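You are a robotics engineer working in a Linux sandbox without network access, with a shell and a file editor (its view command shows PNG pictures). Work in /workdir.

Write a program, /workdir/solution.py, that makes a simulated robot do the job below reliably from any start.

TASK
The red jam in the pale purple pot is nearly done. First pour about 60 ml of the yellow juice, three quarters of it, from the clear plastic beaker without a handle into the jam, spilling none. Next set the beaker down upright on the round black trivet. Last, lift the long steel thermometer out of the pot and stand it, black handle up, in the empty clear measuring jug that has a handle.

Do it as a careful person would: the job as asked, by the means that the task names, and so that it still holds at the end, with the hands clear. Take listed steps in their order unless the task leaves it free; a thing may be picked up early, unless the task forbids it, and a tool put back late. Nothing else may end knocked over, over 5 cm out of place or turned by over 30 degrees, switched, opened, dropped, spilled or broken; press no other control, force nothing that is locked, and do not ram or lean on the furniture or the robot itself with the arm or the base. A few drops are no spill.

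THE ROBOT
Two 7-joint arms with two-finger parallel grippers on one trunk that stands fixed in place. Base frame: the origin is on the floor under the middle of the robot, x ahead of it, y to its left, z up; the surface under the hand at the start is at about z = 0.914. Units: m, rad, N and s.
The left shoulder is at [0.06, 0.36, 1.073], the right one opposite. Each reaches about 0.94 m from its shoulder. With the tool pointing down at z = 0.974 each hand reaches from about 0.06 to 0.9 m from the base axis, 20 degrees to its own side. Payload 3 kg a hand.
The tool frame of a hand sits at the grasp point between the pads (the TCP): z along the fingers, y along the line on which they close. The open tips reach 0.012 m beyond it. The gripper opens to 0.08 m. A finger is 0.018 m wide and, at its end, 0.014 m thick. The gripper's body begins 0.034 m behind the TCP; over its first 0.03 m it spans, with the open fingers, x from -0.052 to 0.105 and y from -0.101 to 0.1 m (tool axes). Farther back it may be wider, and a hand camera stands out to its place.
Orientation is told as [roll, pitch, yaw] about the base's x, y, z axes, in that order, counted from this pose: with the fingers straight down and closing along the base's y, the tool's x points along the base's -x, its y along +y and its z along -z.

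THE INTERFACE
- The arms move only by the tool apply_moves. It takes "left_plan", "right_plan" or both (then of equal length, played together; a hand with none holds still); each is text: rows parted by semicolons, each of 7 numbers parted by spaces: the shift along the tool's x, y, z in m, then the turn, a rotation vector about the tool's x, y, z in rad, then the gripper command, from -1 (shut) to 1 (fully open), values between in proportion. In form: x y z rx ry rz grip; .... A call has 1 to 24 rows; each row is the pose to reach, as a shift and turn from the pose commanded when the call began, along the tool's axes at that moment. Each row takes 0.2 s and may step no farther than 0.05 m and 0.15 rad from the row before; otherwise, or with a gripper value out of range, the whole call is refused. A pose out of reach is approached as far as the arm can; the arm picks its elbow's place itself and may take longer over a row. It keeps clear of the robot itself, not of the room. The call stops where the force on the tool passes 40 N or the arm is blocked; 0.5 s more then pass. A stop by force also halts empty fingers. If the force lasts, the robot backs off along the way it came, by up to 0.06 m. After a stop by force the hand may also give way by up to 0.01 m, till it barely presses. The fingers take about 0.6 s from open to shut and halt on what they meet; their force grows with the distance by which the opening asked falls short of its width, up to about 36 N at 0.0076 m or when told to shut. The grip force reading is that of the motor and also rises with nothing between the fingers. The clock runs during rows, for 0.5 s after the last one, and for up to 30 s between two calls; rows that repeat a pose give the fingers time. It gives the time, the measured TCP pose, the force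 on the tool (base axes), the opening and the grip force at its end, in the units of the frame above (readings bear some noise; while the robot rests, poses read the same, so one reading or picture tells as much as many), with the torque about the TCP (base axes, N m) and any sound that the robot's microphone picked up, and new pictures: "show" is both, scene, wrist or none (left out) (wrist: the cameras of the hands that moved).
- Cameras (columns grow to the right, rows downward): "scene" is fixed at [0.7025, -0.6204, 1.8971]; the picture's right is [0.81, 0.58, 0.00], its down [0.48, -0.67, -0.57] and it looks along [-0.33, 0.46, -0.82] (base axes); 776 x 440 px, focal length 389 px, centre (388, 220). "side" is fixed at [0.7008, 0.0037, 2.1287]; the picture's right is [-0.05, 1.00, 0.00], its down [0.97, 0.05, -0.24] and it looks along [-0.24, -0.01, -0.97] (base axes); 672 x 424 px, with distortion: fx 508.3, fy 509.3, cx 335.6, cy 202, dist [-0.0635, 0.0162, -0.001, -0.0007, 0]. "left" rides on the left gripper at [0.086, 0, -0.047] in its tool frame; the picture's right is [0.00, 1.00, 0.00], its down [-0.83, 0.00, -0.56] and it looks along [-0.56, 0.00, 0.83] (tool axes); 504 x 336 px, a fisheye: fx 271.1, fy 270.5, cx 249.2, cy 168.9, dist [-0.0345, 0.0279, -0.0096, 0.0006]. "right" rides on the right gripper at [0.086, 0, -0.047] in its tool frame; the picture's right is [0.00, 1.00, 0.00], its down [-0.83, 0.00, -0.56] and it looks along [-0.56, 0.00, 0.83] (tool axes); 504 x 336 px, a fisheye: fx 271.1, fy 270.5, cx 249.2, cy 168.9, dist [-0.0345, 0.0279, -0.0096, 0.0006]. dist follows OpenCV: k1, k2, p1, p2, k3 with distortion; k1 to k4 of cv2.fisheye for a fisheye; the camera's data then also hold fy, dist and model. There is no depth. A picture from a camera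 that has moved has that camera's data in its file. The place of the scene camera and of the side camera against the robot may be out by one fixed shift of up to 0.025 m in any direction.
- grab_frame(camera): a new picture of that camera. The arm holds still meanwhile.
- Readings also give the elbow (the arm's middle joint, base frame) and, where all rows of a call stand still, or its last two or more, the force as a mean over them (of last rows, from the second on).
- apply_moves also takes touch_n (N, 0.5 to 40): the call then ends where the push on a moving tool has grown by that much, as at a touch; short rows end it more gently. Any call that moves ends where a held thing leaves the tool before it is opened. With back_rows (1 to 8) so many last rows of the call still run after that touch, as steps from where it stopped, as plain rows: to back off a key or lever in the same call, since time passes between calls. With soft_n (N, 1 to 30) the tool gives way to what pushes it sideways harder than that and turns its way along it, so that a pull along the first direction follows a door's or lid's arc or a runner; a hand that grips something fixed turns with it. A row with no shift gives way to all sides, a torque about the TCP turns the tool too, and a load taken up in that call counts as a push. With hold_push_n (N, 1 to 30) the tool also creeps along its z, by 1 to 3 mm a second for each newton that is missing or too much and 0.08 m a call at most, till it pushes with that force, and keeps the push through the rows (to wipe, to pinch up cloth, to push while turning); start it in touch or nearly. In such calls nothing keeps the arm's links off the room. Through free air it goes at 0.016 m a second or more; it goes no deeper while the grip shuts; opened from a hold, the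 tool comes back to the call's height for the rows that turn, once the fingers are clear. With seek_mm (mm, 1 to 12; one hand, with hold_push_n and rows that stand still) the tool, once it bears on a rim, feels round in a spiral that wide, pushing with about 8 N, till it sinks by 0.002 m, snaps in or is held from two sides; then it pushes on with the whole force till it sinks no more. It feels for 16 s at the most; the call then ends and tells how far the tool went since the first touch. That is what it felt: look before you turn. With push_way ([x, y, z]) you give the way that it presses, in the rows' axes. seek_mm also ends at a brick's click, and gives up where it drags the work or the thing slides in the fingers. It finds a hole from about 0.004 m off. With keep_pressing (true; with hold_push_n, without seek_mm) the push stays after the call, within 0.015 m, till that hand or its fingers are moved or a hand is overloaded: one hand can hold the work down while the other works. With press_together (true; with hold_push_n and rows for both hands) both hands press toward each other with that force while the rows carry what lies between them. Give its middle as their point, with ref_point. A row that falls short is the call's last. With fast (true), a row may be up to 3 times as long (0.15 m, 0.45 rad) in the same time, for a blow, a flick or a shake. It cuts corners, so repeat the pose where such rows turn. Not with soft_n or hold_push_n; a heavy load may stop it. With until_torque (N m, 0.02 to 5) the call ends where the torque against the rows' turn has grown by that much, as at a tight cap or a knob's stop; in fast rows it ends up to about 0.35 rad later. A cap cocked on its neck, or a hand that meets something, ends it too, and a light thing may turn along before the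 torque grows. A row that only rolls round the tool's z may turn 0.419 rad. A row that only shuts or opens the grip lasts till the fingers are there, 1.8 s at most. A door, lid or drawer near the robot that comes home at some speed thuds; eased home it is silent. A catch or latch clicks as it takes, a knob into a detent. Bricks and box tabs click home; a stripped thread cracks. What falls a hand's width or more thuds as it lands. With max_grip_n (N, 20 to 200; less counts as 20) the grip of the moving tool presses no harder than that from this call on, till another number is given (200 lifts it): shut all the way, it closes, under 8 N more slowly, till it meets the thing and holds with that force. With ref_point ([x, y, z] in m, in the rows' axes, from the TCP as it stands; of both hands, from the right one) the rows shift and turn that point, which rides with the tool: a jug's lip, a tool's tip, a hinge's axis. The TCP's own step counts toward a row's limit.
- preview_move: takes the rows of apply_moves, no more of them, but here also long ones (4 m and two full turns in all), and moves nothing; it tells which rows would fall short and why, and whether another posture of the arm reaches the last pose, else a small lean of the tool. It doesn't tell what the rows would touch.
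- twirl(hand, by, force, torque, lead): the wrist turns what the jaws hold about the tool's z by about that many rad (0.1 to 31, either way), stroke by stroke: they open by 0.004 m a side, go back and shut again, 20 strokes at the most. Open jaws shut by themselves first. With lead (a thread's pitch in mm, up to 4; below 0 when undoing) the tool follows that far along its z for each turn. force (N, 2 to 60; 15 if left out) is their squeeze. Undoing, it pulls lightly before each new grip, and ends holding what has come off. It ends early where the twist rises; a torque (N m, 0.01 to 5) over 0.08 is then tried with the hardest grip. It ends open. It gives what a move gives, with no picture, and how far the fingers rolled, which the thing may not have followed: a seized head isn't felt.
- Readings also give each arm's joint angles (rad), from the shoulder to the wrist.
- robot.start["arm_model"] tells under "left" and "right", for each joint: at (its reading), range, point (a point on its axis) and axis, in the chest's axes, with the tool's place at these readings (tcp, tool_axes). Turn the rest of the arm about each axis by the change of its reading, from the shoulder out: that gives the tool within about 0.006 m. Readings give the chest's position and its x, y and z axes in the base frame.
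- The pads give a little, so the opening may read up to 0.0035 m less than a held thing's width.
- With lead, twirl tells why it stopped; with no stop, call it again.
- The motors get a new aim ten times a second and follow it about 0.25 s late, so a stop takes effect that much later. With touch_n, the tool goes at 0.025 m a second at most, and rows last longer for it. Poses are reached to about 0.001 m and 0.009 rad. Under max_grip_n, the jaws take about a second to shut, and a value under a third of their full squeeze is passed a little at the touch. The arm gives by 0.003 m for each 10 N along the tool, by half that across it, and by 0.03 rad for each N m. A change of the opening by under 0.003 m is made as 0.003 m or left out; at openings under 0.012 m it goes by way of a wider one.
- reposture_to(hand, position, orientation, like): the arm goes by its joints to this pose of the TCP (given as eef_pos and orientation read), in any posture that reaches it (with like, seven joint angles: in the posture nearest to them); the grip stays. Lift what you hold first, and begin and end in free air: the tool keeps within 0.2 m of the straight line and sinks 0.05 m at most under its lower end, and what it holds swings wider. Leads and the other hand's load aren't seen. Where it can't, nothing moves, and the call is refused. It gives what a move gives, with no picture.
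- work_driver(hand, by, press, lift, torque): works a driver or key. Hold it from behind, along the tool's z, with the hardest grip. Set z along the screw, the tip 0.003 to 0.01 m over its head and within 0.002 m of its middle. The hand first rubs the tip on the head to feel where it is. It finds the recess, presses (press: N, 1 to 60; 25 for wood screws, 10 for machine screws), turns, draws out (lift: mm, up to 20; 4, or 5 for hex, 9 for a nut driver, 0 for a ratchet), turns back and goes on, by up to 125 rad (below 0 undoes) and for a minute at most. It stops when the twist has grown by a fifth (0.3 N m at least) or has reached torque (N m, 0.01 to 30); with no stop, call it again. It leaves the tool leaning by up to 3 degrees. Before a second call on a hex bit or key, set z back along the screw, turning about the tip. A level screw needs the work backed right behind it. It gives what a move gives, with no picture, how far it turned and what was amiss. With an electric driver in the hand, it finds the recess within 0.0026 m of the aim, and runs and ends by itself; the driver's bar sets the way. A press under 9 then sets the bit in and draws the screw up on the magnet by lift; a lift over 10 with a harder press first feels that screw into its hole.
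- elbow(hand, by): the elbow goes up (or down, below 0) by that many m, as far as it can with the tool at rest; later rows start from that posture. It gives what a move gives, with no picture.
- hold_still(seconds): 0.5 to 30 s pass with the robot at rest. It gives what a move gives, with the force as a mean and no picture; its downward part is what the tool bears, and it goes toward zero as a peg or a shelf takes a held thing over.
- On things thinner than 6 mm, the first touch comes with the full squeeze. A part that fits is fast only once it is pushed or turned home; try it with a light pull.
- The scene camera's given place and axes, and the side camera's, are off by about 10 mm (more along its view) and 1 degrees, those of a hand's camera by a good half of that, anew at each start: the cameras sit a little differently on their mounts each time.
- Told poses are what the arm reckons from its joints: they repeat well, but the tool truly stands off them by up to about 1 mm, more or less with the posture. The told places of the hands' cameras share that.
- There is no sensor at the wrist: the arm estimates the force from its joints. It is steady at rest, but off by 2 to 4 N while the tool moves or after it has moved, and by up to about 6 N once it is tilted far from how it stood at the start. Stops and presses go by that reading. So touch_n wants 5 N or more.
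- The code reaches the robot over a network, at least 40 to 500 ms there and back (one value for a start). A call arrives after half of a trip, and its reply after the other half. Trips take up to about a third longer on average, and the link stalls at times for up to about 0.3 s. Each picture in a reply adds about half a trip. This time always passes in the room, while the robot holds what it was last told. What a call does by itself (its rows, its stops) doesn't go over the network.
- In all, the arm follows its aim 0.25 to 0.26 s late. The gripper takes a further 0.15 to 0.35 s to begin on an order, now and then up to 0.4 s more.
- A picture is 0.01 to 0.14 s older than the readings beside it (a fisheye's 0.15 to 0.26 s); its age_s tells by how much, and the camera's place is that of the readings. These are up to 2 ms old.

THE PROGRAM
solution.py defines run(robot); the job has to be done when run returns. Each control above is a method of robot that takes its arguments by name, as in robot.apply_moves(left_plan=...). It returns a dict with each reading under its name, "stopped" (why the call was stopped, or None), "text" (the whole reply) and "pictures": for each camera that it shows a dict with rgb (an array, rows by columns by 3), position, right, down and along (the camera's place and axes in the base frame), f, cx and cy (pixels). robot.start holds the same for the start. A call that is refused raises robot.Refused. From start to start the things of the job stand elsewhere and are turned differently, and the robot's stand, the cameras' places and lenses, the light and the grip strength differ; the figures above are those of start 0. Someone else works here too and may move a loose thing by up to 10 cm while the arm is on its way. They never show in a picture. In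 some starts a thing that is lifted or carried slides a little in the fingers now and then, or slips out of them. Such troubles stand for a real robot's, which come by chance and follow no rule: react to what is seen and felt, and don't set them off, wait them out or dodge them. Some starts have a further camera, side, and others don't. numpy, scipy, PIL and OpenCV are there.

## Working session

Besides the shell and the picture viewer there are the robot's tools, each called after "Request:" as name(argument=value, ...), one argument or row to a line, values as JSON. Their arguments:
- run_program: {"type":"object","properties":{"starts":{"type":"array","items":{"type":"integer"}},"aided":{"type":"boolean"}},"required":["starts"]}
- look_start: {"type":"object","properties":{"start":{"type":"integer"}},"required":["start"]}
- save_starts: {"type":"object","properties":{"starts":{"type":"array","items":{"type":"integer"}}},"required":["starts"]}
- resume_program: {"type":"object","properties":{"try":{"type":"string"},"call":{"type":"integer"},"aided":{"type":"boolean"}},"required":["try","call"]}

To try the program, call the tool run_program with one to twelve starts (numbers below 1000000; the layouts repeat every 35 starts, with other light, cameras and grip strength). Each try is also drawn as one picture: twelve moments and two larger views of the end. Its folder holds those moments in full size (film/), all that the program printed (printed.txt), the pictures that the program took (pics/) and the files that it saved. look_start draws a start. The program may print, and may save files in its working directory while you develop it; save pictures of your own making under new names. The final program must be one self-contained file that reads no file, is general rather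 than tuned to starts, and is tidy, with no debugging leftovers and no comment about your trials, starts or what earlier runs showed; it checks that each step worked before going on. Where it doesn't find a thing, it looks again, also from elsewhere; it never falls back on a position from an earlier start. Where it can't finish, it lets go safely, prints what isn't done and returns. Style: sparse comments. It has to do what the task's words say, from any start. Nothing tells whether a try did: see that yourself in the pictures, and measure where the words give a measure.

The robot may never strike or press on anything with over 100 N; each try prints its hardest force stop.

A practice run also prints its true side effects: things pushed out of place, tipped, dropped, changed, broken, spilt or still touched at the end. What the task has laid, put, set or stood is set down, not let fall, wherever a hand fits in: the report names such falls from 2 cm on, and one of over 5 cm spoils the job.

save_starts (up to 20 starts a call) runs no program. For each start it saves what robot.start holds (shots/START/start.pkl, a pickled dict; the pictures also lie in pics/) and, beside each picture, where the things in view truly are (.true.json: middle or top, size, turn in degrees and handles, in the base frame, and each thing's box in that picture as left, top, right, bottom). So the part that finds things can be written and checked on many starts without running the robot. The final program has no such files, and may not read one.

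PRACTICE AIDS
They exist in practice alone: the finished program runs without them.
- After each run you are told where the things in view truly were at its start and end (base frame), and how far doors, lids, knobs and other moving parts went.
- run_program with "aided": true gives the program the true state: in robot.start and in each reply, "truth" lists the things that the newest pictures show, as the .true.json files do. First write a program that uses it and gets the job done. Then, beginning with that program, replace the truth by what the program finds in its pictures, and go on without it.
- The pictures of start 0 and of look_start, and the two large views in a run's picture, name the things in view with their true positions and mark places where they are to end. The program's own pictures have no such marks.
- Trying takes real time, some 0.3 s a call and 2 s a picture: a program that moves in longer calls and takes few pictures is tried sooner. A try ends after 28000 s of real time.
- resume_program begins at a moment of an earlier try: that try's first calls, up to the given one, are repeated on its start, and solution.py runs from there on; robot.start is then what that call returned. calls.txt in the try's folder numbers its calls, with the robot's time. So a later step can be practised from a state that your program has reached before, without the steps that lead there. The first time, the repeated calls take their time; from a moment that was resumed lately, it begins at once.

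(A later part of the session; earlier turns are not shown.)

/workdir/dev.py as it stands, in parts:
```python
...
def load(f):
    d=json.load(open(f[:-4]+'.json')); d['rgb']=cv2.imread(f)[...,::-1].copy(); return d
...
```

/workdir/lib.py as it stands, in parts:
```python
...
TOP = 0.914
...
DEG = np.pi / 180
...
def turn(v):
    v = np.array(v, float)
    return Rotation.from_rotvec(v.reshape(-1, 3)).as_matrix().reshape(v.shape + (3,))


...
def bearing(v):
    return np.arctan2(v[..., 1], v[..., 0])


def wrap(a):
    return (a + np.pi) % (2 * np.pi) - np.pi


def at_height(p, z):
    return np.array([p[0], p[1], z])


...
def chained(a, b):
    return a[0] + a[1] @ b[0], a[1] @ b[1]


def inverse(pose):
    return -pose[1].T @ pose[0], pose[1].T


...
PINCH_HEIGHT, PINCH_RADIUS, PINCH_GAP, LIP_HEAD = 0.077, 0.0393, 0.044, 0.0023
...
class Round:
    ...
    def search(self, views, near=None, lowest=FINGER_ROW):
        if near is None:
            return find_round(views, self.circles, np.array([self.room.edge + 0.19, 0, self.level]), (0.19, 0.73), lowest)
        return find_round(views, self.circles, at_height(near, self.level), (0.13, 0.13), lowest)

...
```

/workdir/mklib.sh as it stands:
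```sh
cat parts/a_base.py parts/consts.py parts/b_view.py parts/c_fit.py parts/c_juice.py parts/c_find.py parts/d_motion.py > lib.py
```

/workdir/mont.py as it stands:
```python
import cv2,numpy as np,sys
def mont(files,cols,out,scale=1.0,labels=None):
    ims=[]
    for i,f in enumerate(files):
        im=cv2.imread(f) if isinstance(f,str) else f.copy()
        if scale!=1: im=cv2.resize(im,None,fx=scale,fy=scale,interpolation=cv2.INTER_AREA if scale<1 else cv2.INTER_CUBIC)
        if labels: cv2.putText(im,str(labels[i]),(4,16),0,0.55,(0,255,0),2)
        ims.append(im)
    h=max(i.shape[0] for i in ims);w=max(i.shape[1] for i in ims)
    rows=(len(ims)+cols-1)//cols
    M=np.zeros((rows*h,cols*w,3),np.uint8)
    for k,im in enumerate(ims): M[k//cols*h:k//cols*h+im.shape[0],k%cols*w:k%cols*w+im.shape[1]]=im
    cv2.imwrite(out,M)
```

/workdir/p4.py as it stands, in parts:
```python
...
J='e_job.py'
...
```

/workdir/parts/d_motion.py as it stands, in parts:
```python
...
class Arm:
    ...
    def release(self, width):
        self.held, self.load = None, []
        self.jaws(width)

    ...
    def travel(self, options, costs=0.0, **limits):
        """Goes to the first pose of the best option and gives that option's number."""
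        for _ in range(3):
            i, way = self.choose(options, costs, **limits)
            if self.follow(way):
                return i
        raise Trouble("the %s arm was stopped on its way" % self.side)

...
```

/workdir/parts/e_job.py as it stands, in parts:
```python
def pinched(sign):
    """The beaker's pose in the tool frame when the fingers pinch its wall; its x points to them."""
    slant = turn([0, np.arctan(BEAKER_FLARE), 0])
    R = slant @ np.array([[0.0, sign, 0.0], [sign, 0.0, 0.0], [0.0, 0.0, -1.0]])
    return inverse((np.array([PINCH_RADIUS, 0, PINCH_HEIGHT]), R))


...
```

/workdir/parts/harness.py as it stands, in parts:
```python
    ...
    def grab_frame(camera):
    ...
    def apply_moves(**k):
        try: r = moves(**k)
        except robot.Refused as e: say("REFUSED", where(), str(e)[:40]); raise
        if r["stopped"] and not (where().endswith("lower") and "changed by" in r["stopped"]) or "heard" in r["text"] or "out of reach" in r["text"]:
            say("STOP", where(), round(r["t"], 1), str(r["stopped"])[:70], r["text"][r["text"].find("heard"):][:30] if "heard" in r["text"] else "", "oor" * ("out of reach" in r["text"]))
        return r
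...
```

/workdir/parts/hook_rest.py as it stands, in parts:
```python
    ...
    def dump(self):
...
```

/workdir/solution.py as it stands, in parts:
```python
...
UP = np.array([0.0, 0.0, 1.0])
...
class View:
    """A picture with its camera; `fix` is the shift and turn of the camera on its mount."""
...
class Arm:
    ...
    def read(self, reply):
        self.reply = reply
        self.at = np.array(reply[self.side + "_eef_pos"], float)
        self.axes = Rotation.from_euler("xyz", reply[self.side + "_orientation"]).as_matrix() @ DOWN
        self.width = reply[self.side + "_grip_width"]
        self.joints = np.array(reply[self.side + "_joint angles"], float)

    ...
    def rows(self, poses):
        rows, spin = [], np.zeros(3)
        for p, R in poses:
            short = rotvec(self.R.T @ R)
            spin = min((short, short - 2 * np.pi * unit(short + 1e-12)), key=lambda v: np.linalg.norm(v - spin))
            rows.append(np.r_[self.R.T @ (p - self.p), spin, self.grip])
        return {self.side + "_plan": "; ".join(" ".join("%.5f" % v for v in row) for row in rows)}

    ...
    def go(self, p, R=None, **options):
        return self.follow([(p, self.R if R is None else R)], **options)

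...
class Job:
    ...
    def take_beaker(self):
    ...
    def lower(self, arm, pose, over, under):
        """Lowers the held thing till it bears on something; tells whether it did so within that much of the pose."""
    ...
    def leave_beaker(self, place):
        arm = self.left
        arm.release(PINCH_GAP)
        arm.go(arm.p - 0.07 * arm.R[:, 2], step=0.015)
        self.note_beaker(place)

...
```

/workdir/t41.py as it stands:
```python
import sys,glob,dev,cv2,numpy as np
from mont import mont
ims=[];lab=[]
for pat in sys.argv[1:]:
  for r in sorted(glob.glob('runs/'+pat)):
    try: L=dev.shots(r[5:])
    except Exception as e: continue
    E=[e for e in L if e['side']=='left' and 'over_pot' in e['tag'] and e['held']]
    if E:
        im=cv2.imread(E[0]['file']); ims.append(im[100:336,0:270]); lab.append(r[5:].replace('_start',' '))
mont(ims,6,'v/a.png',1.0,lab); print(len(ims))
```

View /workdir/v/a.png

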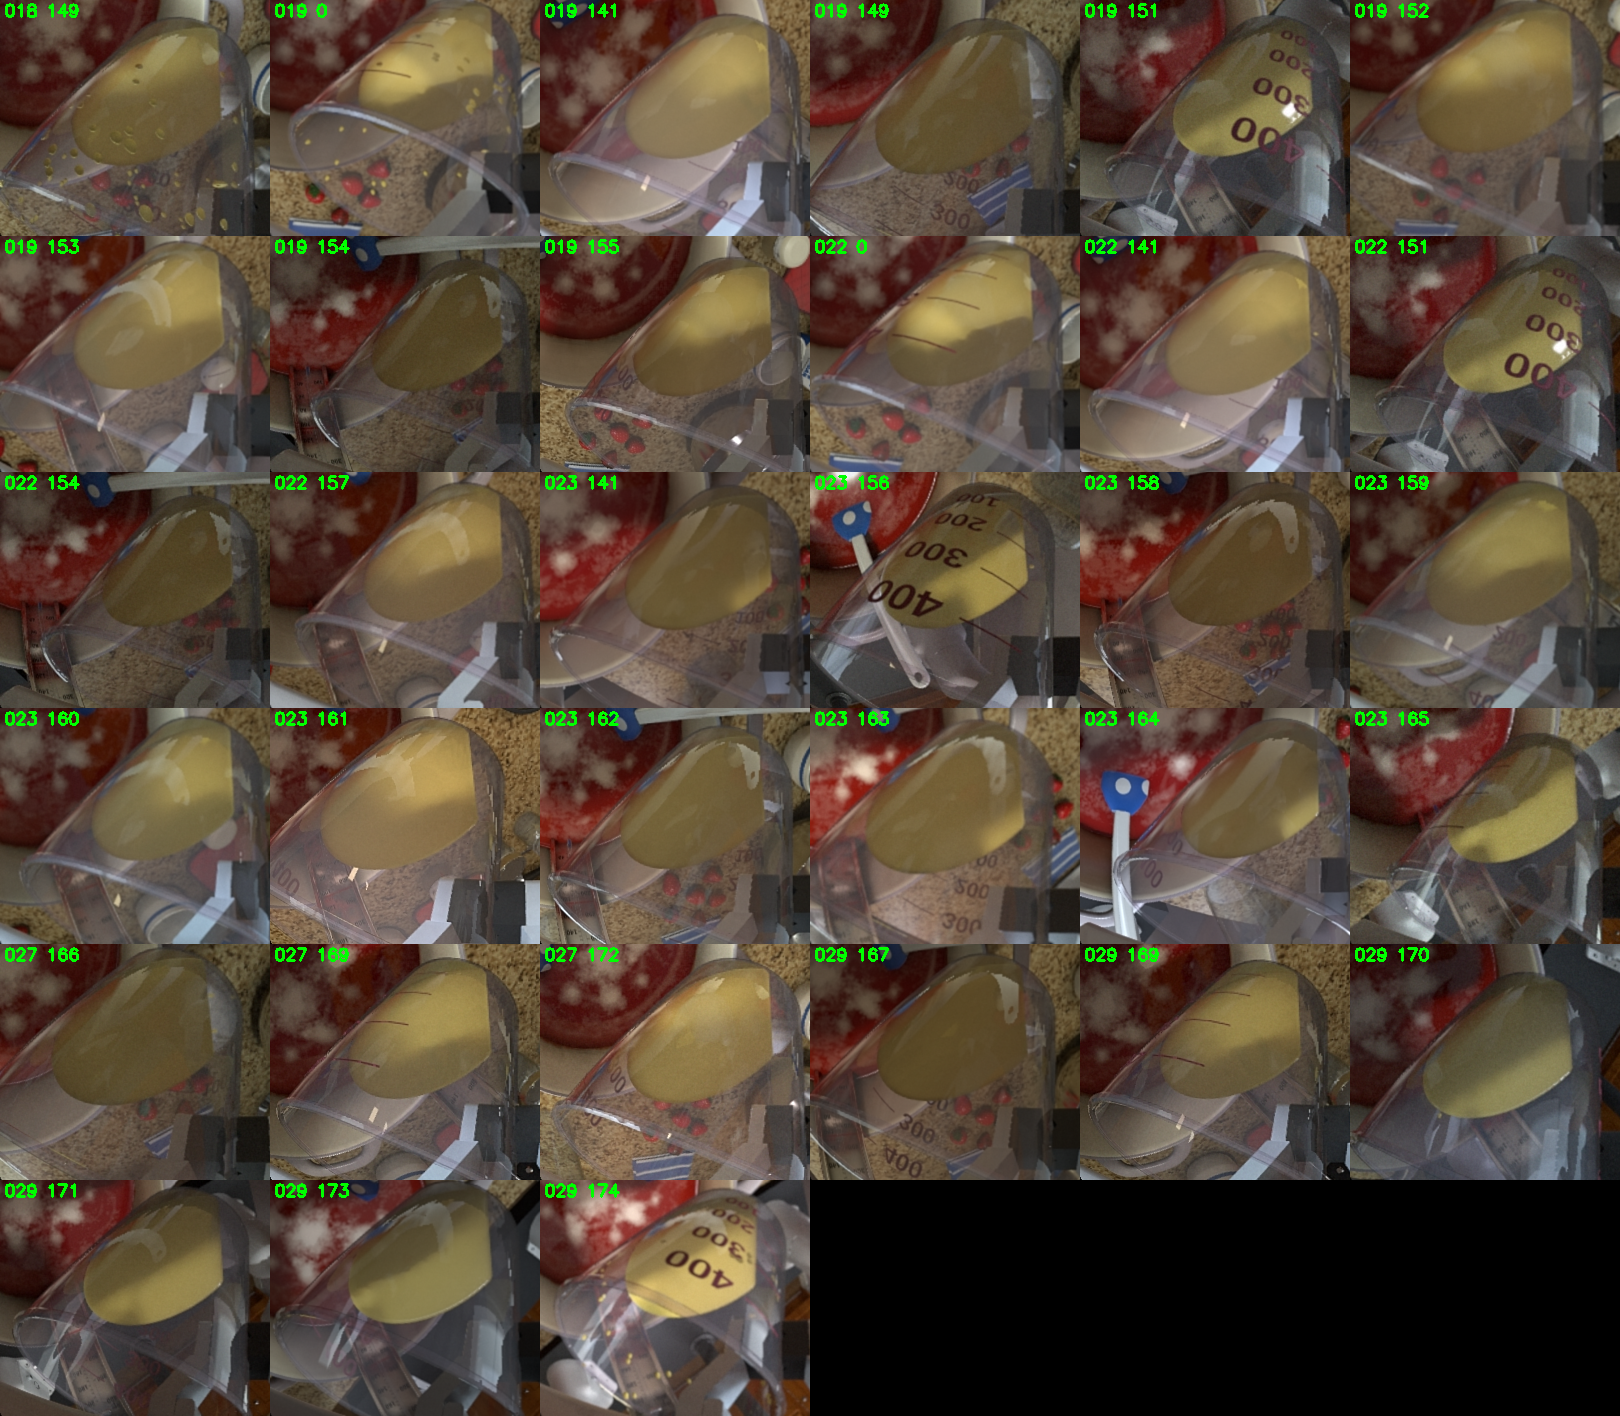

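```bash
cd /workdir; cat runs/019_start0/printed.txt | head -8 | cut -c1-700; cat parts/hook_creep.py parts/hook_therm.py parts/hook_rest.py build_dev.sh; cat runs/029_start174/pics/../printed.txt | tail -3 | cut -c1-200; grep -n "fix\b" parts/b_view.py | head
```

```text
p0.58(1); b0.35(1); t0.68(1); j0.36(1); p0.64(1); clip 71 2.2; b0.41(0); b0.52(1); b0.32(1); w4.0 t52
; SLID [ 0  0 12]; p0.28(0); ml 79.9 0.64 z12 s-1; EXC pour Refused the controller broke the call off; the robot may have moved; Traceback (most recent call last):
  File "<frozen runpy>", line 203, in _run_module_as_main
  File "<frozen runpy>", line 88, in _run_code
  File "solution.py", line 1201, in run
    _run(robot)

def HOOK(G, J, T):
    Job.pour = lambda self: None
    Job.set_beaker_down = lambda self: self.park(self.left)
    jaws = Arm.jaws
    def j(self, w):
        if w == 0:
            self.grip = -1.0
            self.read(self.robot.apply_moves(**self.rows([(self.p, self.R)]), max_grip_n=20)); J["grasp"] = (self.p, self.R); J["F"] = J["job"].thermometer[1]
            print("closed", self.width, self.reply["right_finger_force"])
        else: jaws(self, w)
    Arm.jaws = j
    def st(self):
        arm = self.right
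        self.take_thermometer()
        def show(tag):
            arm.look(); t = T["jam thermometer"]
            print("\n", tag, round(arm.reply["t"]), arm.width, arm.reply["right_finger_force"], np.round(1000 * arm.held[1].T @ (arm.axes.T @ (t["centre"] - arm.at) - arm.held[0])) if arm.held else t, np.round(arm.reply["right_wrist_force"]), end="")
        show("20N"); arm.rest(10); show("20N"); arm.rest(10); show("20N")
        arm.read(arm.robot.apply_moves(**arm.rows([(arm.p, arm.R)]), max_grip_n=200))
        show("full"); arm.rest(10); show("full")
        p, R = J["grasp"]; up = J["F"][:, 2]
        arm.go(p + .07 * up, R); print(arm.go(p, R, step=.003, touch_n=15), np.round(arm.at - p, 4)); show("clip")
        arm.release(.08); arm.go(arm.p - .06 * arm.R[:, 2], step=.01); show("left")
    Job.stand_thermometer = st

def HOOK(G, J, T):
    Job.pour = lambda self: None
    Job.set_beaker_down = lambda self: self.park(self.left)


def HOOK(G, J, T):
    pour = Job.pour
    def dump(self):
        spot = self.beaker.place
        pour(self)
        arm = self.left
        plans = [(at_height(spot, z) + d, w) for w in np.arange(0, 360, 20) * DEG for z in (1.15, 1.2) for d in (np.zeros(3), np.array([0, 0.08, 0]))]
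        lip, way = plans[arm.travel([[arm.carrying(*tipped(*plan, t * DEG)) for t in (45, 72, 98)] for plan in plans], step=0.03, keep=90)]
        arm.follow([arm.carrying(*tipped(lip, way, t * DEG)) for t in np.linspace(45, 98, 7)], 0.03, 0.05)
        arm.rest(5)
        raise Trouble("dumped; gauge said %.1f" % self.juice)
    Job.pour = dump
sh mklib.sh; cat lib.py parts/e_job.py parts/harness.py $1 > solution.py
p0.54(1); b0.28(1); t0.65(1); j0.25(0); p0.56(1); clip 151 0.8; p0.61(1); clip 146 1.5; b0.40(2); b0.33(1); b0.27(0); w4.3 t77
; SLID [-3 -1  6]; p0.33(1); in10; ml 74.5 0.83 z4 s-5; ml 74.7 0.71 z4 s-5; ml 74.6 0.74 z4 s-5; ml 16.4 0.64 z5 s-3; poured 58.2 t136
; SLID [3 1 1]; t0.48(1); ml 16.3 0.48 z6 s2; ml 16.3 0.48 z7 s1; ml 16.3 0.44 z7 s1; down True 0; b0.45(2); t0.72(1); elbow [-0.7 -0.6  0.2] [-0.7 -0.6  0.2] [ 0.  0. -0.] None; j0.64(2); p0.39(1); c
4:    """A picture with its camera; `fix` is the shift and turn of the camera on its mount."""
6:    def __init__(self, pic, fix=None):
15:        self.mount(np.zeros(6) if fix is None else fix)
17:    def mount(self, fix):
18:        self.at = self.told_at + self.told_axes @ fix[:3]
19:        self.axes = self.told_axes @ turn(fix[3:6])
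106:def find_mount(views, fix=np.zeros(6)):
111:            v.mount(fix)
121:        fix = least_squares(misfit, fix / prior).x * prior
123:        v.mount(fix)
```

```bash
cd /workdir
cat > parts/hook_lift.py <<'E'

GRIP = 200
def HOOK(G, J, T):
    jaws = Arm.jaws
    def j(self, w):
        if w == 0:
            self.grip = -1.0
            self.read(self.robot.apply_moves(**self.rows([(self.p, self.R)]), max_grip_n=GRIP))
            show(self, "shut")
        else: jaws(self, w)
    Arm.jaws = j
    def show(arm, tag):
        r = arm.robot.grab_frame(camera="left")
        t = [x for x in r["truth"] if x["name"] == "measuring beaker"][0]
        c = arm.axes.T @ (t["centre"] - arm.at)
        im = View(r["pictures"]["left"], arm.fix)
        print(tag, "t%.0f w%.1f" % (arm.reply["t"], arm.width * 1000), np.round(1000 * c).astype(int), t["tilt"], end=" | ")
    def pour(self):
        arm = self.left
        for k in range(3):
            self.take_beaker(); J.pop("left", None)
            held, arm.held = arm.held, None
            show(arm, "lift")
            base = arm.p.copy()
            for d in ([0, 0, .06], [0, 0, .14], [-.1, 0, .14], [-.1, .1, .14], [0, 0, .14], [0, 0, 0]):
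                arm.held = held; arm.go(base + d); arm.held = None; show(arm, "")
            arm.held = held
            self.lower(arm, (base - UP * .06, arm.R), .025, .02)
            self.leave_beaker(self.beaker.place)
            print()
        raise SystemExit
    Job.pour = pour
E
sh build_dev.sh parts/hook_lift.py; sed -i 's/^    _run(robot)$/    try: _run(robot)\n    except SystemExit: pass/' solution.py parts/harness.py; tail -40 solution.py | head -12
```

```text
        q = getattr(J["job"], hand).joints; r = elbow(hand=hand, by=by)
        say("elbow", np.round(q[:3], 1), np.round(r[hand + "_joint angles"][:3], 1), np.round(np.subtract(r[hand + "_eef_pos"], getattr(J["job"], hand).at) * 1000), r["stopped"]); return r
    robot.elbow = elbow_
    note(robot.start)
    if "HOOK" in G: HOOK(G, J, T)
    try: _run(robot)
    except SystemExit: pass
    print("end t", round(max(J["job"].left.reply["t"], J["job"].right.reply["t"])))

GRIP = 200
def HOOK(G, J, T):
    jaws = Arm.jaws
```

Request:
run_program(
  starts=[174,0,120],
  aided=true,
)

```text
start 174: the program ran to its end; ended at 197 s after 145 calls; force stops 0; side effects: spilled 3 ml, and the words allow no drop; something was spilt; picture: runs/030_start174/film.png
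truly, at the start (base frame, m): measuring beaker middle [0.609, 0.239, 0.965], turned -91.0 degrees; jam pot middle [0.426, -0.052, 0.975], turned 81.0 degrees; trivet top [0.377, 0.398, 0.932], turned 108.0 degrees; jam thermometer middle [0.304, 0.013, 1.08], turned 61.0 degrees; measuring jug top [0.368, -0.369, 0.918], turned -66.0 degrees; dotted spatula middle [0.44, -0.158, 1.015], turned -172.0 degrees; jar lid middle [0.745, 0.18, 0.994], turned -80.0 degrees; open canning jar middle [0.745, 0.28, 0.956], turned -60.0 degrees; capped canning jar middle [0.745, 0.18, 0.956], turned -80.0 degrees; spoon rest middle [0.675, 0.4, 0.928], turned -6.0 degrees; ladle middle [0.845, 0.34, 0.958], turned -87.0 degrees; dial middle [0.755, 0.065, 0.962], turned to 0.0 degrees (shut 0.0, open 355.0); trivet middle [0.377, 0.398, 0.923], turned 108.0 degrees; measuring jug middle [0.374, -0.382, 0.986], turned -66.0 degrees
truly, at the end (base frame, m): measuring beaker middle [0.609, 0.238, 0.965], turned -83.0 degrees; jam pot middle [0.426, -0.052, 0.975], turned 81.0 degrees; trivet top [0.377, 0.398, 0.932], turned 108.0 degrees; jam thermometer middle [0.304, 0.013, 1.08], turned 61.0 degrees; measuring jug top [0.368, -0.369, 0.918], turned -66.0 degrees; jar lid middle [0.745, 0.18, 0.994], turned -80.0 degrees; open canning jar middle [0.745, 0.28, 0.956], turned -60.0 degrees; capped canning jar middle [0.745, 0.18, 0.956], turned -80.0 degrees; spoon rest middle [0.675, 0.4, 0.928], turned -6.0 degrees; trivet middle [0.377, 0.398, 0.923], turned 108.0 degrees; dial middle [0.755, 0.065, 0.962], turned to 0.0 degrees (shut 0.0, open 355.0); ladle middle [0.845, 0.34, 0.958], turned -87.0 degrees; kitchen timer middle [0.755, 0.065, 0.931], turned -100.0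 degrees; drawer cabinet top drawer middle [0.514, 0.416, 0.766], slid to 0.0 (shut 0.0, open 0.4); measuring jug middle [0.374, -0.382, 0.986], turned -66.0 degrees; thermometer clip middle [0.305, 0.017, 1.024], turned to -7.7 degrees (shut -19.0, open 25.0)
truly, parts that move: dial turns from 0 (shut) to 355 (open) degrees: 0 at the start, 0 to 0 on the way, 0 at the end; thermometer clip turns from -19 (shut) to 25 (open) degrees: -7.7 at the start, -7.7 to -7.7 on the way, -7.7 at the end; drawer cabinet top drawer slides from 0 (shut) to 400 (open) mm: 0 at the start, 0 to 0 on the way, 0 at the end
p0.54(1); b0.27(2); t0.66(1); j0.25(0); p0.56(1); clip 151 0.8; p0.61(1); clip 147 1.4; b0.40(1); b0.31(0); b0.26(0); shut t73 w4.3 [ -1 -37  29] 0 | w4.3 t76
; lift t76 w4.3 [  0 -36  29] 0 |  t78 w4.3 [  0 -36  29] 0 |  t81 w4.3 [ -1 -37  29] 0 |  t83 w4.3 [  0 -37  29] 0 |  t86 w4.1 [  1 -36  29] 4 |  t89 w4.1 [  0 -37  29] 4 |  t92 w4.1 [  1 -36  29] 4 | down True 2; 
b0.42(1); b0.30(1); b0.26(1); shut t119 w4.3 [ -1 -36  29] 0 | w4.3 t122
; lift t122 w4.3 [ -1 -37  29] 0 |  t124 w4.3 [ -1 -36  29] 0 |  t127 w4.3 [ -1 -37  29] 0 |  t130 w4.3 [ -1 -37  29] 0 |  t132 w4.3 [  0 -37  30] 0 |  t135 w4.3 [ -1 -36  31] 0 |  t138 w3.9 [  1 -36  29] 4 | down True 2; 
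b0.41(1); b0.29(1); b0.24(2); shut t167 w3.9 [ -1 -37  30] 0 | w3.5 t169
; lift t169 w3.5 [ -4 -37  35] 5 |  t172 w2.9 [ -4 -36  35] 6 |  t174 w2.9 [ -4 -36  35] 6 |  t177 w2.8 [ -2 -37  34] 2 |  t179 w2.8 [ -1 -37  34] 2 |  t182 w2.8 [ -1 -37  34] 2 |  t185 w2.8 [ -2 -36  34] 2 | down True 6; 
end t 197

start 0: the program ran to its end; ended at 156 s after 133 calls; force stops 0; side effects: spilled 6 ml or g; spilled 6 ml, and the words allow no drop; something was spilt; picture: runs/030_start0/film.png
truly, at the start (base frame, m): measuring beaker middle [0.409, 0.172, 0.965], turned -84.0 degrees; jam pot middle [0.549, -0.129, 0.975], turned 3.0 degrees; trivet top [0.448, 0.469, 0.932], turned -57.0 degrees; jam thermometer middle [0.586, 0.004, 1.08], turned -16.0 degrees; measuring jug top [0.501, -0.487, 0.918], turned -166.0 degrees; dotted spatula middle [0.448, -0.166, 1.015], turned 111.0 degrees; thermometer clip middle [0.59, 0.004, 1.024], turned to -7.7 degrees (shut -19.0, open 25.0)
truly, at the end (base frame, m): measuring beaker middle [0.408, 0.168, 0.965], turned -76.0 degrees; jam pot middle [0.549, -0.129, 0.975], turned 3.0 degrees; trivet top [0.448, 0.469, 0.932], turned -57.0 degrees; jam thermometer middle [0.586, 0.004, 1.08], turned -16.0 degrees; measuring jug top [0.501, -0.487, 0.918], turned -166.0 degrees; thermometer clip middle [0.59, 0.004, 1.024], turned to -7.7 degrees (shut -19.0, open 25.0); trivet middle [0.448, 0.469, 0.923], turned -57.0 degrees; measuring jug middle [0.487, -0.491, 0.986], turned -166.0 degrees; dotted spatula middle [0.448, -0.166, 1.015], turned 111.0 degrees; drawer cabinet top drawer middle [0.564, 0.416, 0.766], slid to 0.0 (shut 0.0, open 0.4); jar lid middle [0.795, 0.18, 0.994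], turned -80.0 degrees; capped canning jar middle [0.795, 0.18, 0.956], turned -80.0 degrees; spoon rest middle [0.725, 0.4, 0.928], turned -6.0 degrees; open canning jar middle [0.795, 0.28, 0.956], turned -60.0 degrees; dial middle [0.805, 0.065, 0.962], turned to 0.0 degrees (shut 0.0, open 355.0); kitchen timer middle [0.805, 0.065, 0.931], turned -100.0 degrees
truly, parts that move: thermometer clip turns from -19 (shut) to 25 (open) degrees: -7.7 at the start, -7.7 to -7.7 on the way, -7.7 at the end; dial turns from 0 (shut) to 355 (open) degrees: 0 at the start, 0 to 0 on the way, 0 at the end; drawer cabinet top drawer slides from 0 (shut) to 400 (open) mm: 0 at the start, 0 to 0 on the way, 0 at the end
p0.57(1); b0.35(1); t0.68(1); j0.36(1); p0.63(0); clip 71 2.2; b0.40(0); b0.51(1); b0.33(1); shut t52 w4.5 [ -1 -37  29] 0 | w4.5 t54
; lift t54 w4.5 [ -1 -38  29] 0 |  t56 w4.5 [ -1 -37  29] 0 |  t58 w4.0 [  1 -37  29] 3 |  t60 w4.0 [  1 -37  29] 3 |  t63 w4.0 [  1 -37  29] 3 |  t65 w4.0 [  1 -38  30] 3 |  t68 w4.3 [  1 -38  29] 3 | down True 2; 
b0.44(1); b0.49(1); b0.31(1); shut t91 w4.0 [ -1 -38  29] 0 | w3.5 t93
; lift t93 w3.5 [ -4 -37  36] 5 |  t95 w3.0 [ -3 -37  36] 4 |  t97 w3.0 [ -3 -37  37] 4 |  t100 w3.0 [ -3 -37  38] 4 |  t102 w2.7 [ -2 -38  37] 2 |  t104 w2.7 [ -1 -37  36] 2 |  t106 w2.7 [ -2 -38  37] 2 | down True 9; 
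b0.41(1); b0.47(1); b0.28(1); shut t130 w3.0 [  0 -37  29] 0 | w3.0 t132
; lift t132 w3.0 [  1 -38  29] 0 |  t134 w3.0 [  1 -37  29] 0 |  t136 w3.0 [  1 -37  29] 0 |  t138 w3.0 [  0 -37  30] 0 |  t141 w3.0 [  1 -37  29] 0 |  t143 w3.0 [  0 -37  29] 0 |  t146 w3.0 [  0 -37  29] 0 | down True 0; 
end t 156

start 120: the program ran to its end; ended at 178 s after 133 calls; force stops 0; side effects: none; picture: runs/030_start120/film.png
truly, at the start (base frame, m): measuring beaker middle [0.355, 0.175, 0.965], turned -42.0 degrees; jam pot middle [0.488, -0.066, 0.975], turned 4.0 degrees; trivet top [0.38, 0.398, 0.932], turned -111.0 degrees; jam thermometer middle [0.524, 0.068, 1.08], turned -16.0 degrees; measuring jug top [0.385, -0.601, 0.918], turned -18.0 degrees; thermometer clip middle [0.528, 0.068, 1.024], turned to -7.7 degrees (shut -19.0, open 25.0); dotted spatula middle [0.388, -0.104, 1.015], turned 111.0 degrees; strawberry middle [0.61, -0.32, 0.929], turned -90.0 degrees; jar lid middle [0.745, 0.18, 0.994], turned -80.0 degrees; strawberry middle [0.65, -0.37, 0.93], turned -23.0 degrees; strawberry middle [0.6, -0.415, 0.929], turned 111.0 degrees
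truly, at the end (base frame, m): measuring beaker middle [0.353, 0.177, 0.965], turned -40.0 degrees; jam pot middle [0.488, -0.066, 0.975], turned 4.0 degrees; trivet top [0.38, 0.398, 0.932], turned -111.0 degrees; jam thermometer middle [0.524, 0.068, 1.08], turned -16.0 degrees; measuring jug top [0.385, -0.601, 0.918], turned -18.0 degrees; trivet middle [0.38, 0.398, 0.923], turned -111.0 degrees; dotted spatula middle [0.388, -0.104, 1.015], turned 112.0 degrees; measuring jug middle [0.399, -0.606, 0.986], turned -18.0 degrees; drawer cabinet top drawer middle [0.514, 0.416, 0.766], slid to 0.0 (shut 0.0, open 0.4); jar lid middle [0.745, 0.18, 0.994], turned -80.0 degrees; spoon rest middle [0.675, 0.4, 0.928], turned -6.0 degrees; capped canning jar middle [0.745, 0.18, 0.956], turned -80.0 degrees; open canning jar middle [0.745, 0.28, 0.956], turned -60.0 degrees; strawberry middle [0.6, -0.415, 0.929], turned 111.0 degrees; dial middle [0.755, 0.065, 0.962], turned to 0.0 degrees (shut 0.0, open 355.0); kitchen timer middle [0.755, 0.065, 0.931], turned -100.0 degrees
truly, parts that move: thermometer clip turns from -19 (shut) to 25 (open) degrees: -7.7 at the start, -7.7 to -7.7 on the way, -7.7 at the end; drawer cabinet top drawer slides from 0 (shut) to 400 (open) mm: 0 at the start, 0 to 0 on the way, 0 at the end; dial turns from 0 (shut) to 355 (open) degrees: 0 at the start, 0 to 0 on the way, 0 at the end
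p0.59(2); b0.36(1); t0.67(1); j0.29(2); p0.59(2); clip 73 2.6; b0.43(2); b0.45(2); b0.28(2); shut t58 w3.5 [ -1 -38  29] 0 | w3.5 t60
; lift t61 w3.5 [  0 -37  29] 0 |  t63 w3.5 [  0 -37  29] 0 |  t65 w3.5 [  0 -37  29] 0 |  t68 w3.5 [  0 -37  29] 0 |  t70 w2.9 [  0 -37  29] 0 |  t73 w2.9 [ -1 -37  30] 0 |  t76 w2.9 [ -1 -38  29] 0 | down True 0; 
b0.44(2); b0.45(2); b0.29(2); shut t103 w3.1 [ -1 -37  29] 0 | w3.1 t105
; lift t106 w3.1 [ -1 -37  29] 0 |  t108 w3.1 [  0 -37  29] 0 |  t110 w3.1 [  0 -37  30] 0 |  t112 w3.1 [ -1 -37  29] 0 |  t115 w3.1 [  0 -36  29] 0 |  t118 w3.1 [ -1 -37  28] 0 |  t120 w3.1 [ -1 -37  29] 0 | down True 0; 
b0.44(2); b0.44(3); b0.29(3); shut t148 w3.3 [  0 -37  29] 0 | w3.3 t151
; lift t151 w3.3 [ -1 -37  29] 0 |  t153 w3.1 [  0 -37  30] 0 |  t156 w3.1 [  0 -37  29] 0 |  t158 w3.1 [  0 -37  29] 0 |  t161 w3.1 [  0 -37  29] 0 |  t164 w3.1 [  0 -37  29] 0 |  t166 w3.1 [  0 -38  29] 0 | down True 0; 
end t 178
```

```bash
cd /workdir; cat > t42.py <<'E'
import glob,json,re,numpy as np,cv2
D=[]
for f in sorted(glob.glob('runs/0[123]*/log.json')):
    try: t=open(f.replace('log.json','printed.txt')).read()
    except: continue
    m=re.search(r'(?:shut t\d+ w|; w)(\d\.\d) ',t)
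    L=json.load(open(f))
    E=[e for e in L if e['tag'].endswith('take_beaker')]
    if not m or len(E)<2: continue
    e=E[1]; b=e['truth'].get('measuring beaker')
    if not b or e['p'][2]>1.0: continue
    R=np.array(e['R']); y=R[:,1]
    az=np.degrees(np.arctan2(y[1],y[0]))
    c=R.T@(np.array(b['centre'])-e['p'])
    D.append((az-b['yaw'],float(m.group(1)),c[0]*1000,c[1]*1000,f[5:-9]))
a=np.array([d[:4] for d in D]); print(len(a))
for N in range(6,41):
    for corr in (0,1):
        th=np.radians(a[:,0]+corr*np.degrees(a[:,2]/39))*N
        A=np.c_[np.ones(len(a)),np.cos(th),np.sin(th)]
        r=a[:,1]-A@np.linalg.lstsq(A,a[:,1],rcond=None)[0]
        if r.std()<.5: print(N,corr,r.std().round(2))
import pickle; pickle.dump(D,open('v/D.pkl','wb'))
E
python3 t42.py
```

```text
53
14 0 0.27
14 1 0.39
15 0 0.5
```

```bash
cd /workdir; python3 - <<'E'
import pickle,numpy as np
D=pickle.load(open('v/D.pkl','rb'))
P=360/14
for d in sorted(D,key=lambda d:d[0]%P): print('%.1f w%.1f x%.1f %s'%(d[0]%P,d[1],d[2],d[4].replace('start','')),end=' | ')
E
```

```text
0.1 w4.8 x0.0 014_144 | 1.0 w4.8 x0.6 022_154 | 1.2 w4.6 x0.1 019_154 | 2.2 w4.1 x-3.8 014_143 | 2.2 w4.8 x1.0 022_156 | 2.3 w4.8 x0.9 023_156 | 3.0 w4.5 x-2.3 022_141 | 3.1 w4.5 x-0.9 015_141 | 3.2 w4.2 x-2.3 019_141 | 3.2 w4.5 x-0.6 023_141 | 3.2 w4.0 x-2.2 023_159 | 3.2 w4.7 x-0.5 019_153 | 3.2 w4.5 x-1.5 013_141 | 3.6 w4.4 x0.0 027_171 | 3.9 w4.7 x0.3 022_157 | 5.2 w4.3 x-0.7 029_170 | 5.4 w3.6 x-2.6 029_167 | 5.5 w4.5 x-0.2 027_166 | 6.4 w3.8 x-2.3 019_152 | 8.8 w3.8 x-0.6 015_150 | 9.4 w3.2 x-1.5 014_145 | 9.6 w4.1 x1.6 029_169 | 9.7 w3.8 x1.0 027_169 | 9.9 w3.1 x-1.7 023_164 | 10.0 w3.4 x-0.0 029_173 | 11.8 w3.4 x-2.5 014_142 | 14.1 w3.5 x-0.9 019_155 | 14.1 w2.9 x1.2 023_160 | 14.1 w3.5 x-1.9 030_120 | 14.2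 w3.0 x-0.1 023_158 | 14.3 w3.4 x-0.5 029_171 | 14.9 w3.4 x-0.4 023_161 | 15.2 w3.9 x-1.0 015_149 | 15.3 w3.0 x-0.7 018_149 | 15.4 w3.6 x-0.6 019_149 | 17.2 w4.1 x-1.1 027_172 | 17.8 w4.3 x-1.3 015_146 | 18.0 w4.5 x-2.5 023_163 | 19.7 w4.5 x-0.7 015_140 | 19.7 w4.5 x-0.9 022_0 | 19.7 w4.5 x-0.9 030_0 | 19.7 w4.5 x-0.9 015_0 | 19.8 w4.6 x-0.9 013_140 | 19.8 w4.0 x-0.9 019_0 | 20.1 w4.3 x-1.7 029_174 | 20.2 w4.3 x-0.9 030_174 | 21.7 w4.6 x-0.7 023_165 | 22.0 w4.8 x0.2 019_151 | 22.2 w4.8 x-0.2 022_151 | 22.5 w4.7 x-0.8 013_116 | 23.5 w4.7 x0.1 015_148 | 23.5 w4.4 x1.7 015_147 | 24.7 w4.8 x-0.3 023_162 | 
```

```bash
cd /workdir
cat > parts/hook_lift2.py <<'E'

GRIP = 200
def HOOK(G, J, T):
    def show(arm, tag):
        r = arm.robot.grab_frame(camera="left")
        t = [x for x in r["truth"] if x["name"] == "measuring beaker"][0]
        c = arm.axes.T @ (t["centre"] - arm.at)
        print(tag, "w%.1f" % (arm.width * 1000), *np.round(1000 * (c - [0, -.037, .029])).astype(int), "%d°" % t["tilt"], end=" | ")
        return t
    def shut(arm):
        arm.grip = -1.0
        arm.read(arm.robot.apply_moves(**arm.rows([(arm.p, arm.R)]), max_grip_n=GRIP))
    def pour(self):
        arm, beaker = self.left, self.beaker
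        held, ways = pinched(arm.sign), np.arange(0, 360, 15) * DEG
        arm.jaws(PINCH_GAP)
        grasps = [chained((beaker.place, turn(UP * way)), inverse(held)) for way in ways]
        options = [[(p - 0.06 * R[:, 2], R), (p, R), (p + UP * 0.06, R)] for p, R in grasps]
        i = arm.travel(options, 0.3 * np.maximum(np.cos(ways), 0), near=("beaker",)); way = ways[i]
        arm.go(*options[i][1], step=.01)
        for k in range(8):
            r = arm.robot.grab_frame(camera="left")
            t = [x for x in r["truth"] if x["name"] == "measuring beaker"][0]
            place = at_height(t["centre"], TOP)
            def grasp(a): return chained((place, turn(UP * (way + a * DEG))), inverse(held))
            ph = np.degrees(bearing(grasp(0)[1][:, 1])) - t["yaw"]
            a0 = np.degrees(wrap(np.radians(14 * (12.86 - ph)))) / 14
            for a in (a0, a0 + 2, a0 - 2, a0):
                arm.jaws(.02); arm.go(*grasp(a), step=.005); shut(arm)
                print("%.1f" % (1000 * arm.width), end=" ")
                if arm.width < .00325: break
            show(arm, "shut")
            base = arm.p.copy()
            for d, step in (([0, 0, .06], .012), ([-.05, .05, .2], None), ([0, 0, .06], None)):
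                arm.held = held; arm.go(base + d, step=step); arm.held = None; show(arm, "")
            arm.held = held
            self.lower(arm, (base, arm.R), .025, .02)
            arm.release(.02)
            print()
        raise SystemExit
    Job.pour = pour
E
sh build_dev.sh parts/hook_lift2.py
```

```text
(no output)
```

Request:
run_program(
  starts=[174,0],
  aided=true,
)

```text
start 174: the program ran to its end; ended at 240 s after 170 calls; force stops 0; side effects: spilled 2 ml, and the words allow no drop; something was spilt; picture: runs/031_start174/film.png
truly, at the start (base frame, m): measuring beaker middle [0.609, 0.239, 0.965], turned -91.0 degrees; jam pot middle [0.426, -0.052, 0.975], turned 81.0 degrees; trivet top [0.377, 0.398, 0.932], turned 108.0 degrees; jam thermometer middle [0.304, 0.013, 1.08], turned 61.0 degrees; measuring jug top [0.368, -0.369, 0.918], turned -66.0 degrees; dotted spatula middle [0.44, -0.158, 1.015], turned -172.0 degrees; jar lid middle [0.745, 0.18, 0.994], turned -80.0 degrees; open canning jar middle [0.745, 0.28, 0.956], turned -60.0 degrees; capped canning jar middle [0.745, 0.18, 0.956], turned -80.0 degrees; spoon rest middle [0.675, 0.4, 0.928], turned -6.0 degrees; ladle middle [0.845, 0.34, 0.958], turned -87.0 degrees; dial middle [0.755, 0.065, 0.962], turned to 0.0 degrees (shut 0.0, open 355.0); trivet middle [0.377, 0.398, 0.923], turned 108.0 degrees; measuring jug middle [0.374, -0.382, 0.986], turned -66.0 degrees
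truly, at the end (base frame, m): measuring beaker middle [0.611, 0.245, 0.965], turned -87.0 degrees; jam pot middle [0.426, -0.052, 0.975], turned 81.0 degrees; trivet top [0.377, 0.398, 0.932], turned 108.0 degrees; jam thermometer middle [0.304, 0.013, 1.08], turned 61.0 degrees; measuring jug top [0.368, -0.369, 0.918], turned -66.0 degrees; open canning jar middle [0.745, 0.28, 0.956], turned -60.0 degrees; spoon rest middle [0.675, 0.4, 0.928], turned -6.0 degrees; jar lid middle [0.745, 0.18, 0.994], turned -80.0 degrees; capped canning jar middle [0.745, 0.18, 0.956], turned -80.0 degrees; trivet middle [0.377, 0.398, 0.923], turned 108.0 degrees; ladle middle [0.845, 0.34, 0.958], turned -87.0 degrees; dial middle [0.755, 0.065, 0.962], turned to 0.0 degrees (shut 0.0, open 355.0); drawer cabinet top drawer middle [0.514, 0.416, 0.766], slid to 0.0 (shut 0.0, open 0.4); kitchen timer middle [0.755, 0.065, 0.931], turned -100.0 degrees; measuring jug middle [0.374, -0.382, 0.986], turned -66.0 degrees; thermometer clip middle [0.305, 0.017, 1.024], turned to -7.7 degrees (shut -19.0, open 25.0)
truly, parts that move: dial turns from 0 (shut) to 355 (open) degrees: 0 at the start, 0 to 0 on the way, 0 at the end; thermometer clip turns from -19 (shut) to 25 (open) degrees: -7.7 at the start, -7.7 to -7.7 on the way, -7.7 at the end; drawer cabinet top drawer slides from 0 (shut) to 400 (open) mm: 0 at the start, 0 to 0 on the way, 0 at the end
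D measuring beaker [-0.05  0.05  0.14] attempt/pour;  w3.1 0 1 1 0° | MOVED measuring beaker [ 0.049 -0.051 -0.139] attempt/pour;  w2.9 0 1 0 0° | down True 0; 
MOVED measuring beaker [ 0.    0.   -0.06] attempt/pour; 2.8 shut w2.8 0 0 0 0° | MOVED measuring beaker [0.   0.   0.06] attempt/pour;  w2.8 0 1 0 0° | MOVED measuring beaker [-0.049  0.049  0.14 ] attempt/pour;  w2.8 -1 0 0 0° | MOVED measuring beaker [ 0.049 -0.05  -0.141] attempt/pour;  w2.8 0 1 0 0° | down True -0; 
MOVED measuring beaker [ 0.     0.    -0.059] attempt/pour; 2.9 shut w2.9 -1 1 0 0° | MOVED measuring beaker [0.001 0.    0.06 ] attempt/pour;  w2.9 -1 0 -1 0° | MOVED measuring beaker [-0.049  0.05   0.138] attempt/pour;  w2.8 -2 0 2 2° | MOVED measuring beaker [ 0.05  -0.05  -0.141] attempt/pour;  w2.8 -2 1 3 3° | down True 3; 
MOVED measuring beaker [-0.001  0.001 -0.057] attempt/pour; 2.8 shut w2.8 -1 0 0 0° | MOVED measuring beaker [0.    0.001 0.06 ] attempt/pour;  w2.8 -1 1 0 0° | MOVED measuring beaker [-0.049  0.049  0.14 ] attempt/pour;  w2.8 -1 0 0 0° | MOVED measuring beaker [ 0.049 -0.05  -0.14 ] attempt/pour;  w2.8 0 1 -1 0° | down True -0; 
MOVED measuring beaker [ 0.    0.   -0.06] attempt/pour; 2.8 shut w2.8 0 0 0 0° | MOVED measuring beaker [0.    0.001 0.057] attempt/pour;  w2.8 -1 1 3 0° | MOVED measuring beaker [-0.048  0.05   0.14 ] attempt/pour;  w2.8 -1 0 3 0° | MOVED measuring beaker [ 0.049 -0.05  -0.141] attempt/pour;  w2.8 -1 0 3 0° | down True 3; 
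MOVED measuring beaker [ 0.     0.    -0.056] attempt/pour; 2.9 shut w2.9 0 0 0 0° | MOVED measuring beaker [0.   0.   0.06] attempt/pour;  w2.9 0 0 0 0° | MOVED measuring beaker [-0.05   0.05   0.141] attempt/pour;  w2.8 -1 1 -1 1° | MOVED measuring beaker [ 0.05  -0.049 -0.141] attempt/pour;  w2.8 -1 1 0 1° | down True 0; 
MOVED measuring beaker [ 0.001  0.    -0.06 ] attempt/pour; 2.9 shut w2.9 0 0 0 0° | MOVED measuring beaker [0.    0.001 0.06 ] attempt/pour;  w2.9 0 1 0 0° | MOVED measuring beaker [-0.05   0.049  0.14 ] attempt/pour;  w2.9 0 0 0 0° | MOVED measuring beaker [ 0.05 -0.05 -0.14] attempt/pour;  w2.9 -1 1 0 0° | down True 1; 
MOVED measuring beaker [ 0.001  0.001 -0.06 ] attempt/pour; 3.1 shut w3.1 -1 0 0 0° | MOVED measuring beaker [ 0.    -0.001  0.06 ] attempt/pour;  w3.1 -1 0 0 0° | MOVED measuring beaker [-0.051  0.05   0.14 ] attempt/pour;  w3.1 0 1 0 0° | MOVED measuring beaker [ 0.05  -0.049 -0.14 ] attempt/pour;  w3.1 0 1 0 0° | down True -1; 
end t 240

start 0: the program ran to its end; ended at 195 s after 157 calls; force stops 0; side effects: none; picture: runs/031_start0/film.png
truly, at the start (base frame, m): measuring beaker middle [0.409, 0.172, 0.965], turned -84.0 degrees; jam pot middle [0.549, -0.129, 0.975], turned 3.0 degrees; trivet top [0.448, 0.469, 0.932], turned -57.0 degrees; jam thermometer middle [0.586, 0.004, 1.08], turned -16.0 degrees; measuring jug top [0.501, -0.487, 0.918], turned -166.0 degrees; dotted spatula middle [0.448, -0.166, 1.015], turned 111.0 degrees; thermometer clip middle [0.59, 0.004, 1.024], turned to -7.7 degrees (shut -19.0, open 25.0)
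truly, at the end (base frame, m): measuring beaker middle [0.412, 0.168, 0.965], turned -83.0 degrees; jam pot middle [0.549, -0.129, 0.975], turned 3.0 degrees; trivet top [0.448, 0.469, 0.932], turned -57.0 degrees; jam thermometer middle [0.586, 0.004, 1.08], turned -16.0 degrees; measuring jug top [0.501, -0.487, 0.918], turned -166.0 degrees; thermometer clip middle [0.59, 0.004, 1.024], turned to -7.7 degrees (shut -19.0, open 25.0); trivet middle [0.448, 0.469, 0.923], turned -57.0 degrees; measuring jug middle [0.487, -0.491, 0.986], turned -166.0 degrees; drawer cabinet top drawer middle [0.564, 0.416, 0.766], slid to 0.0 (shut 0.0, open 0.4); dotted spatula middle [0.448, -0.166, 1.015], turned 111.0 degrees; jar lid middle [0.795, 0.18, 0.994], turned -80.0 degrees; capped canning jar middle [0.795, 0.18, 0.956], turned -80.0 degrees; spoon rest middle [0.725, 0.4, 0.928], turned -6.0 degrees; open canning jar middle [0.795, 0.28, 0.956], turned -60.0 degrees; dial middle [0.805, 0.065, 0.962], turned to 0.0 degrees (shut 0.0, open 355.0); kitchen timer middle [0.805, 0.065, 0.931], turned -100.0 degrees
truly, parts that move: thermometer clip turns from -19 (shut) to 25 (open) degrees: -7.7 at the start, -7.7 to -7.7 on the way, -7.7 at the end; dial turns from 0 (shut) to 355 (open) degrees: 0 at the start, 0 to 0 on the way, 0 at the end; drawer cabinet top drawer slides from 0 (shut) to 400 (open) mm: 0 at the start, 0 to 0 on the way, 0 at the end
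0 0 -1 0° | MOVED measuring beaker [-0.049  0.05   0.14 ] attempt/pour;  w2.7 -1 0 -1 0° | MOVED measuring beaker [ 0.05  -0.051 -0.141] attempt/pour;  w2.7 -1 -1 0 0° | down True -0; 
MOVED measuring beaker [ 0.    0.   -0.06] attempt/pour; 3.0 shut w3.0 0 0 0 0° | MOVED measuring beaker [0.   0.   0.06] attempt/pour;  w3.0 0 0 0 0° | MOVED measuring beaker [-0.05   0.05   0.141] attempt/pour;  w3.0 0 0 -1 0° | MOVED measuring beaker [ 0.05  -0.05  -0.141] attempt/pour;  w3.0 0 0 1 0° | down True -0; 
MOVED measuring beaker [ 0.001  0.    -0.06 ] attempt/pour; 3.0 shut w3.0 -1 0 0 0° | MOVED measuring beaker [ 0.    -0.001  0.057] attempt/pour;  w2.7 0 0 3 0° | MOVED measuring beaker [-0.05   0.051  0.139] attempt/pour;  w2.7 0 0 4 0° | MOVED measuring beaker [ 0.05  -0.051 -0.14 ] attempt/pour;  w2.7 0 0 4 0° | down True 4; 
MOVED measuring beaker [ 0.     0.    -0.056] attempt/pour; 3.0 shut w3.0 0 -1 0 0° | MOVED measuring beaker [0.   0.   0.06] attempt/pour;  w3.0 -1 0 0 0° | MOVED measuring beaker [-0.05  0.05  0.14] attempt/pour;  w3.0 0 0 0 0° | MOVED measuring beaker [ 0.05  -0.05  -0.141] attempt/pour;  w3.0 0 0 1 0° | down True 0; 
MOVED measuring beaker [ 0.001  0.    -0.059] attempt/pour; 3.0 shut w3.0 0 0 0 0° | MOVED measuring beaker [-0.001  0.     0.06 ] attempt/pour;  w3.0 0 0 0 0° | MOVED measuring beaker [-0.05  0.05  0.14] attempt/pour;  w3.0 1 -1 0 0° | MOVED measuring beaker [ 0.051 -0.05  -0.14 ] attempt/pour;  w3.0 0 0 0 0° | down True 0; 
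MOVED measuring beaker [ 0.     0.001 -0.06 ] attempt/pour; 2.7 shut w2.7 0 0 0 0° | MOVED measuring beaker [0.   0.   0.06] attempt/pour;  w2.7 -1 0 0 0° | MOVED measuring beaker [-0.05  0.05  0.14] attempt/pour;  w2.7 0 0 0 0° | MOVED measuring beaker [ 0.05  -0.051 -0.14 ] attempt/pour;  w2.7 0 0 0 0° | down True 0; 
MOVED measuring beaker [ 0.    0.   -0.06] attempt/pour; 2.7 shut w2.7 -1 0 0 0° | MOVED measuring beaker [0.   0.   0.06] attempt/pour;  w2.7 -1 -1 0 0° | MOVED measuring beaker [-0.05  0.05  0.14] attempt/pour;  w2.7 0 0 0 0° | MOVED measuring beaker [ 0.049 -0.049 -0.14 ] attempt/pour;  w2.7 0 0 0 0° | down True -0; 
MOVED measuring beaker [ 0.001  0.    -0.06 ] attempt/pour; 2.7 shut w2.7 0 0 0 0° | MOVED measuring beaker [ 0.    -0.001  0.06 ] attempt/pour;  w2.7 0 0 0 0° | MOVED measuring beaker [-0.05  0.05  0.14] attempt/pour;  w2.7 0 0 0 0° | MOVED measuring beaker [ 0.05 -0.05 -0.14] attempt/pour;  w2.7 0 -1 0 0° | down True 0; 
end t 195
```

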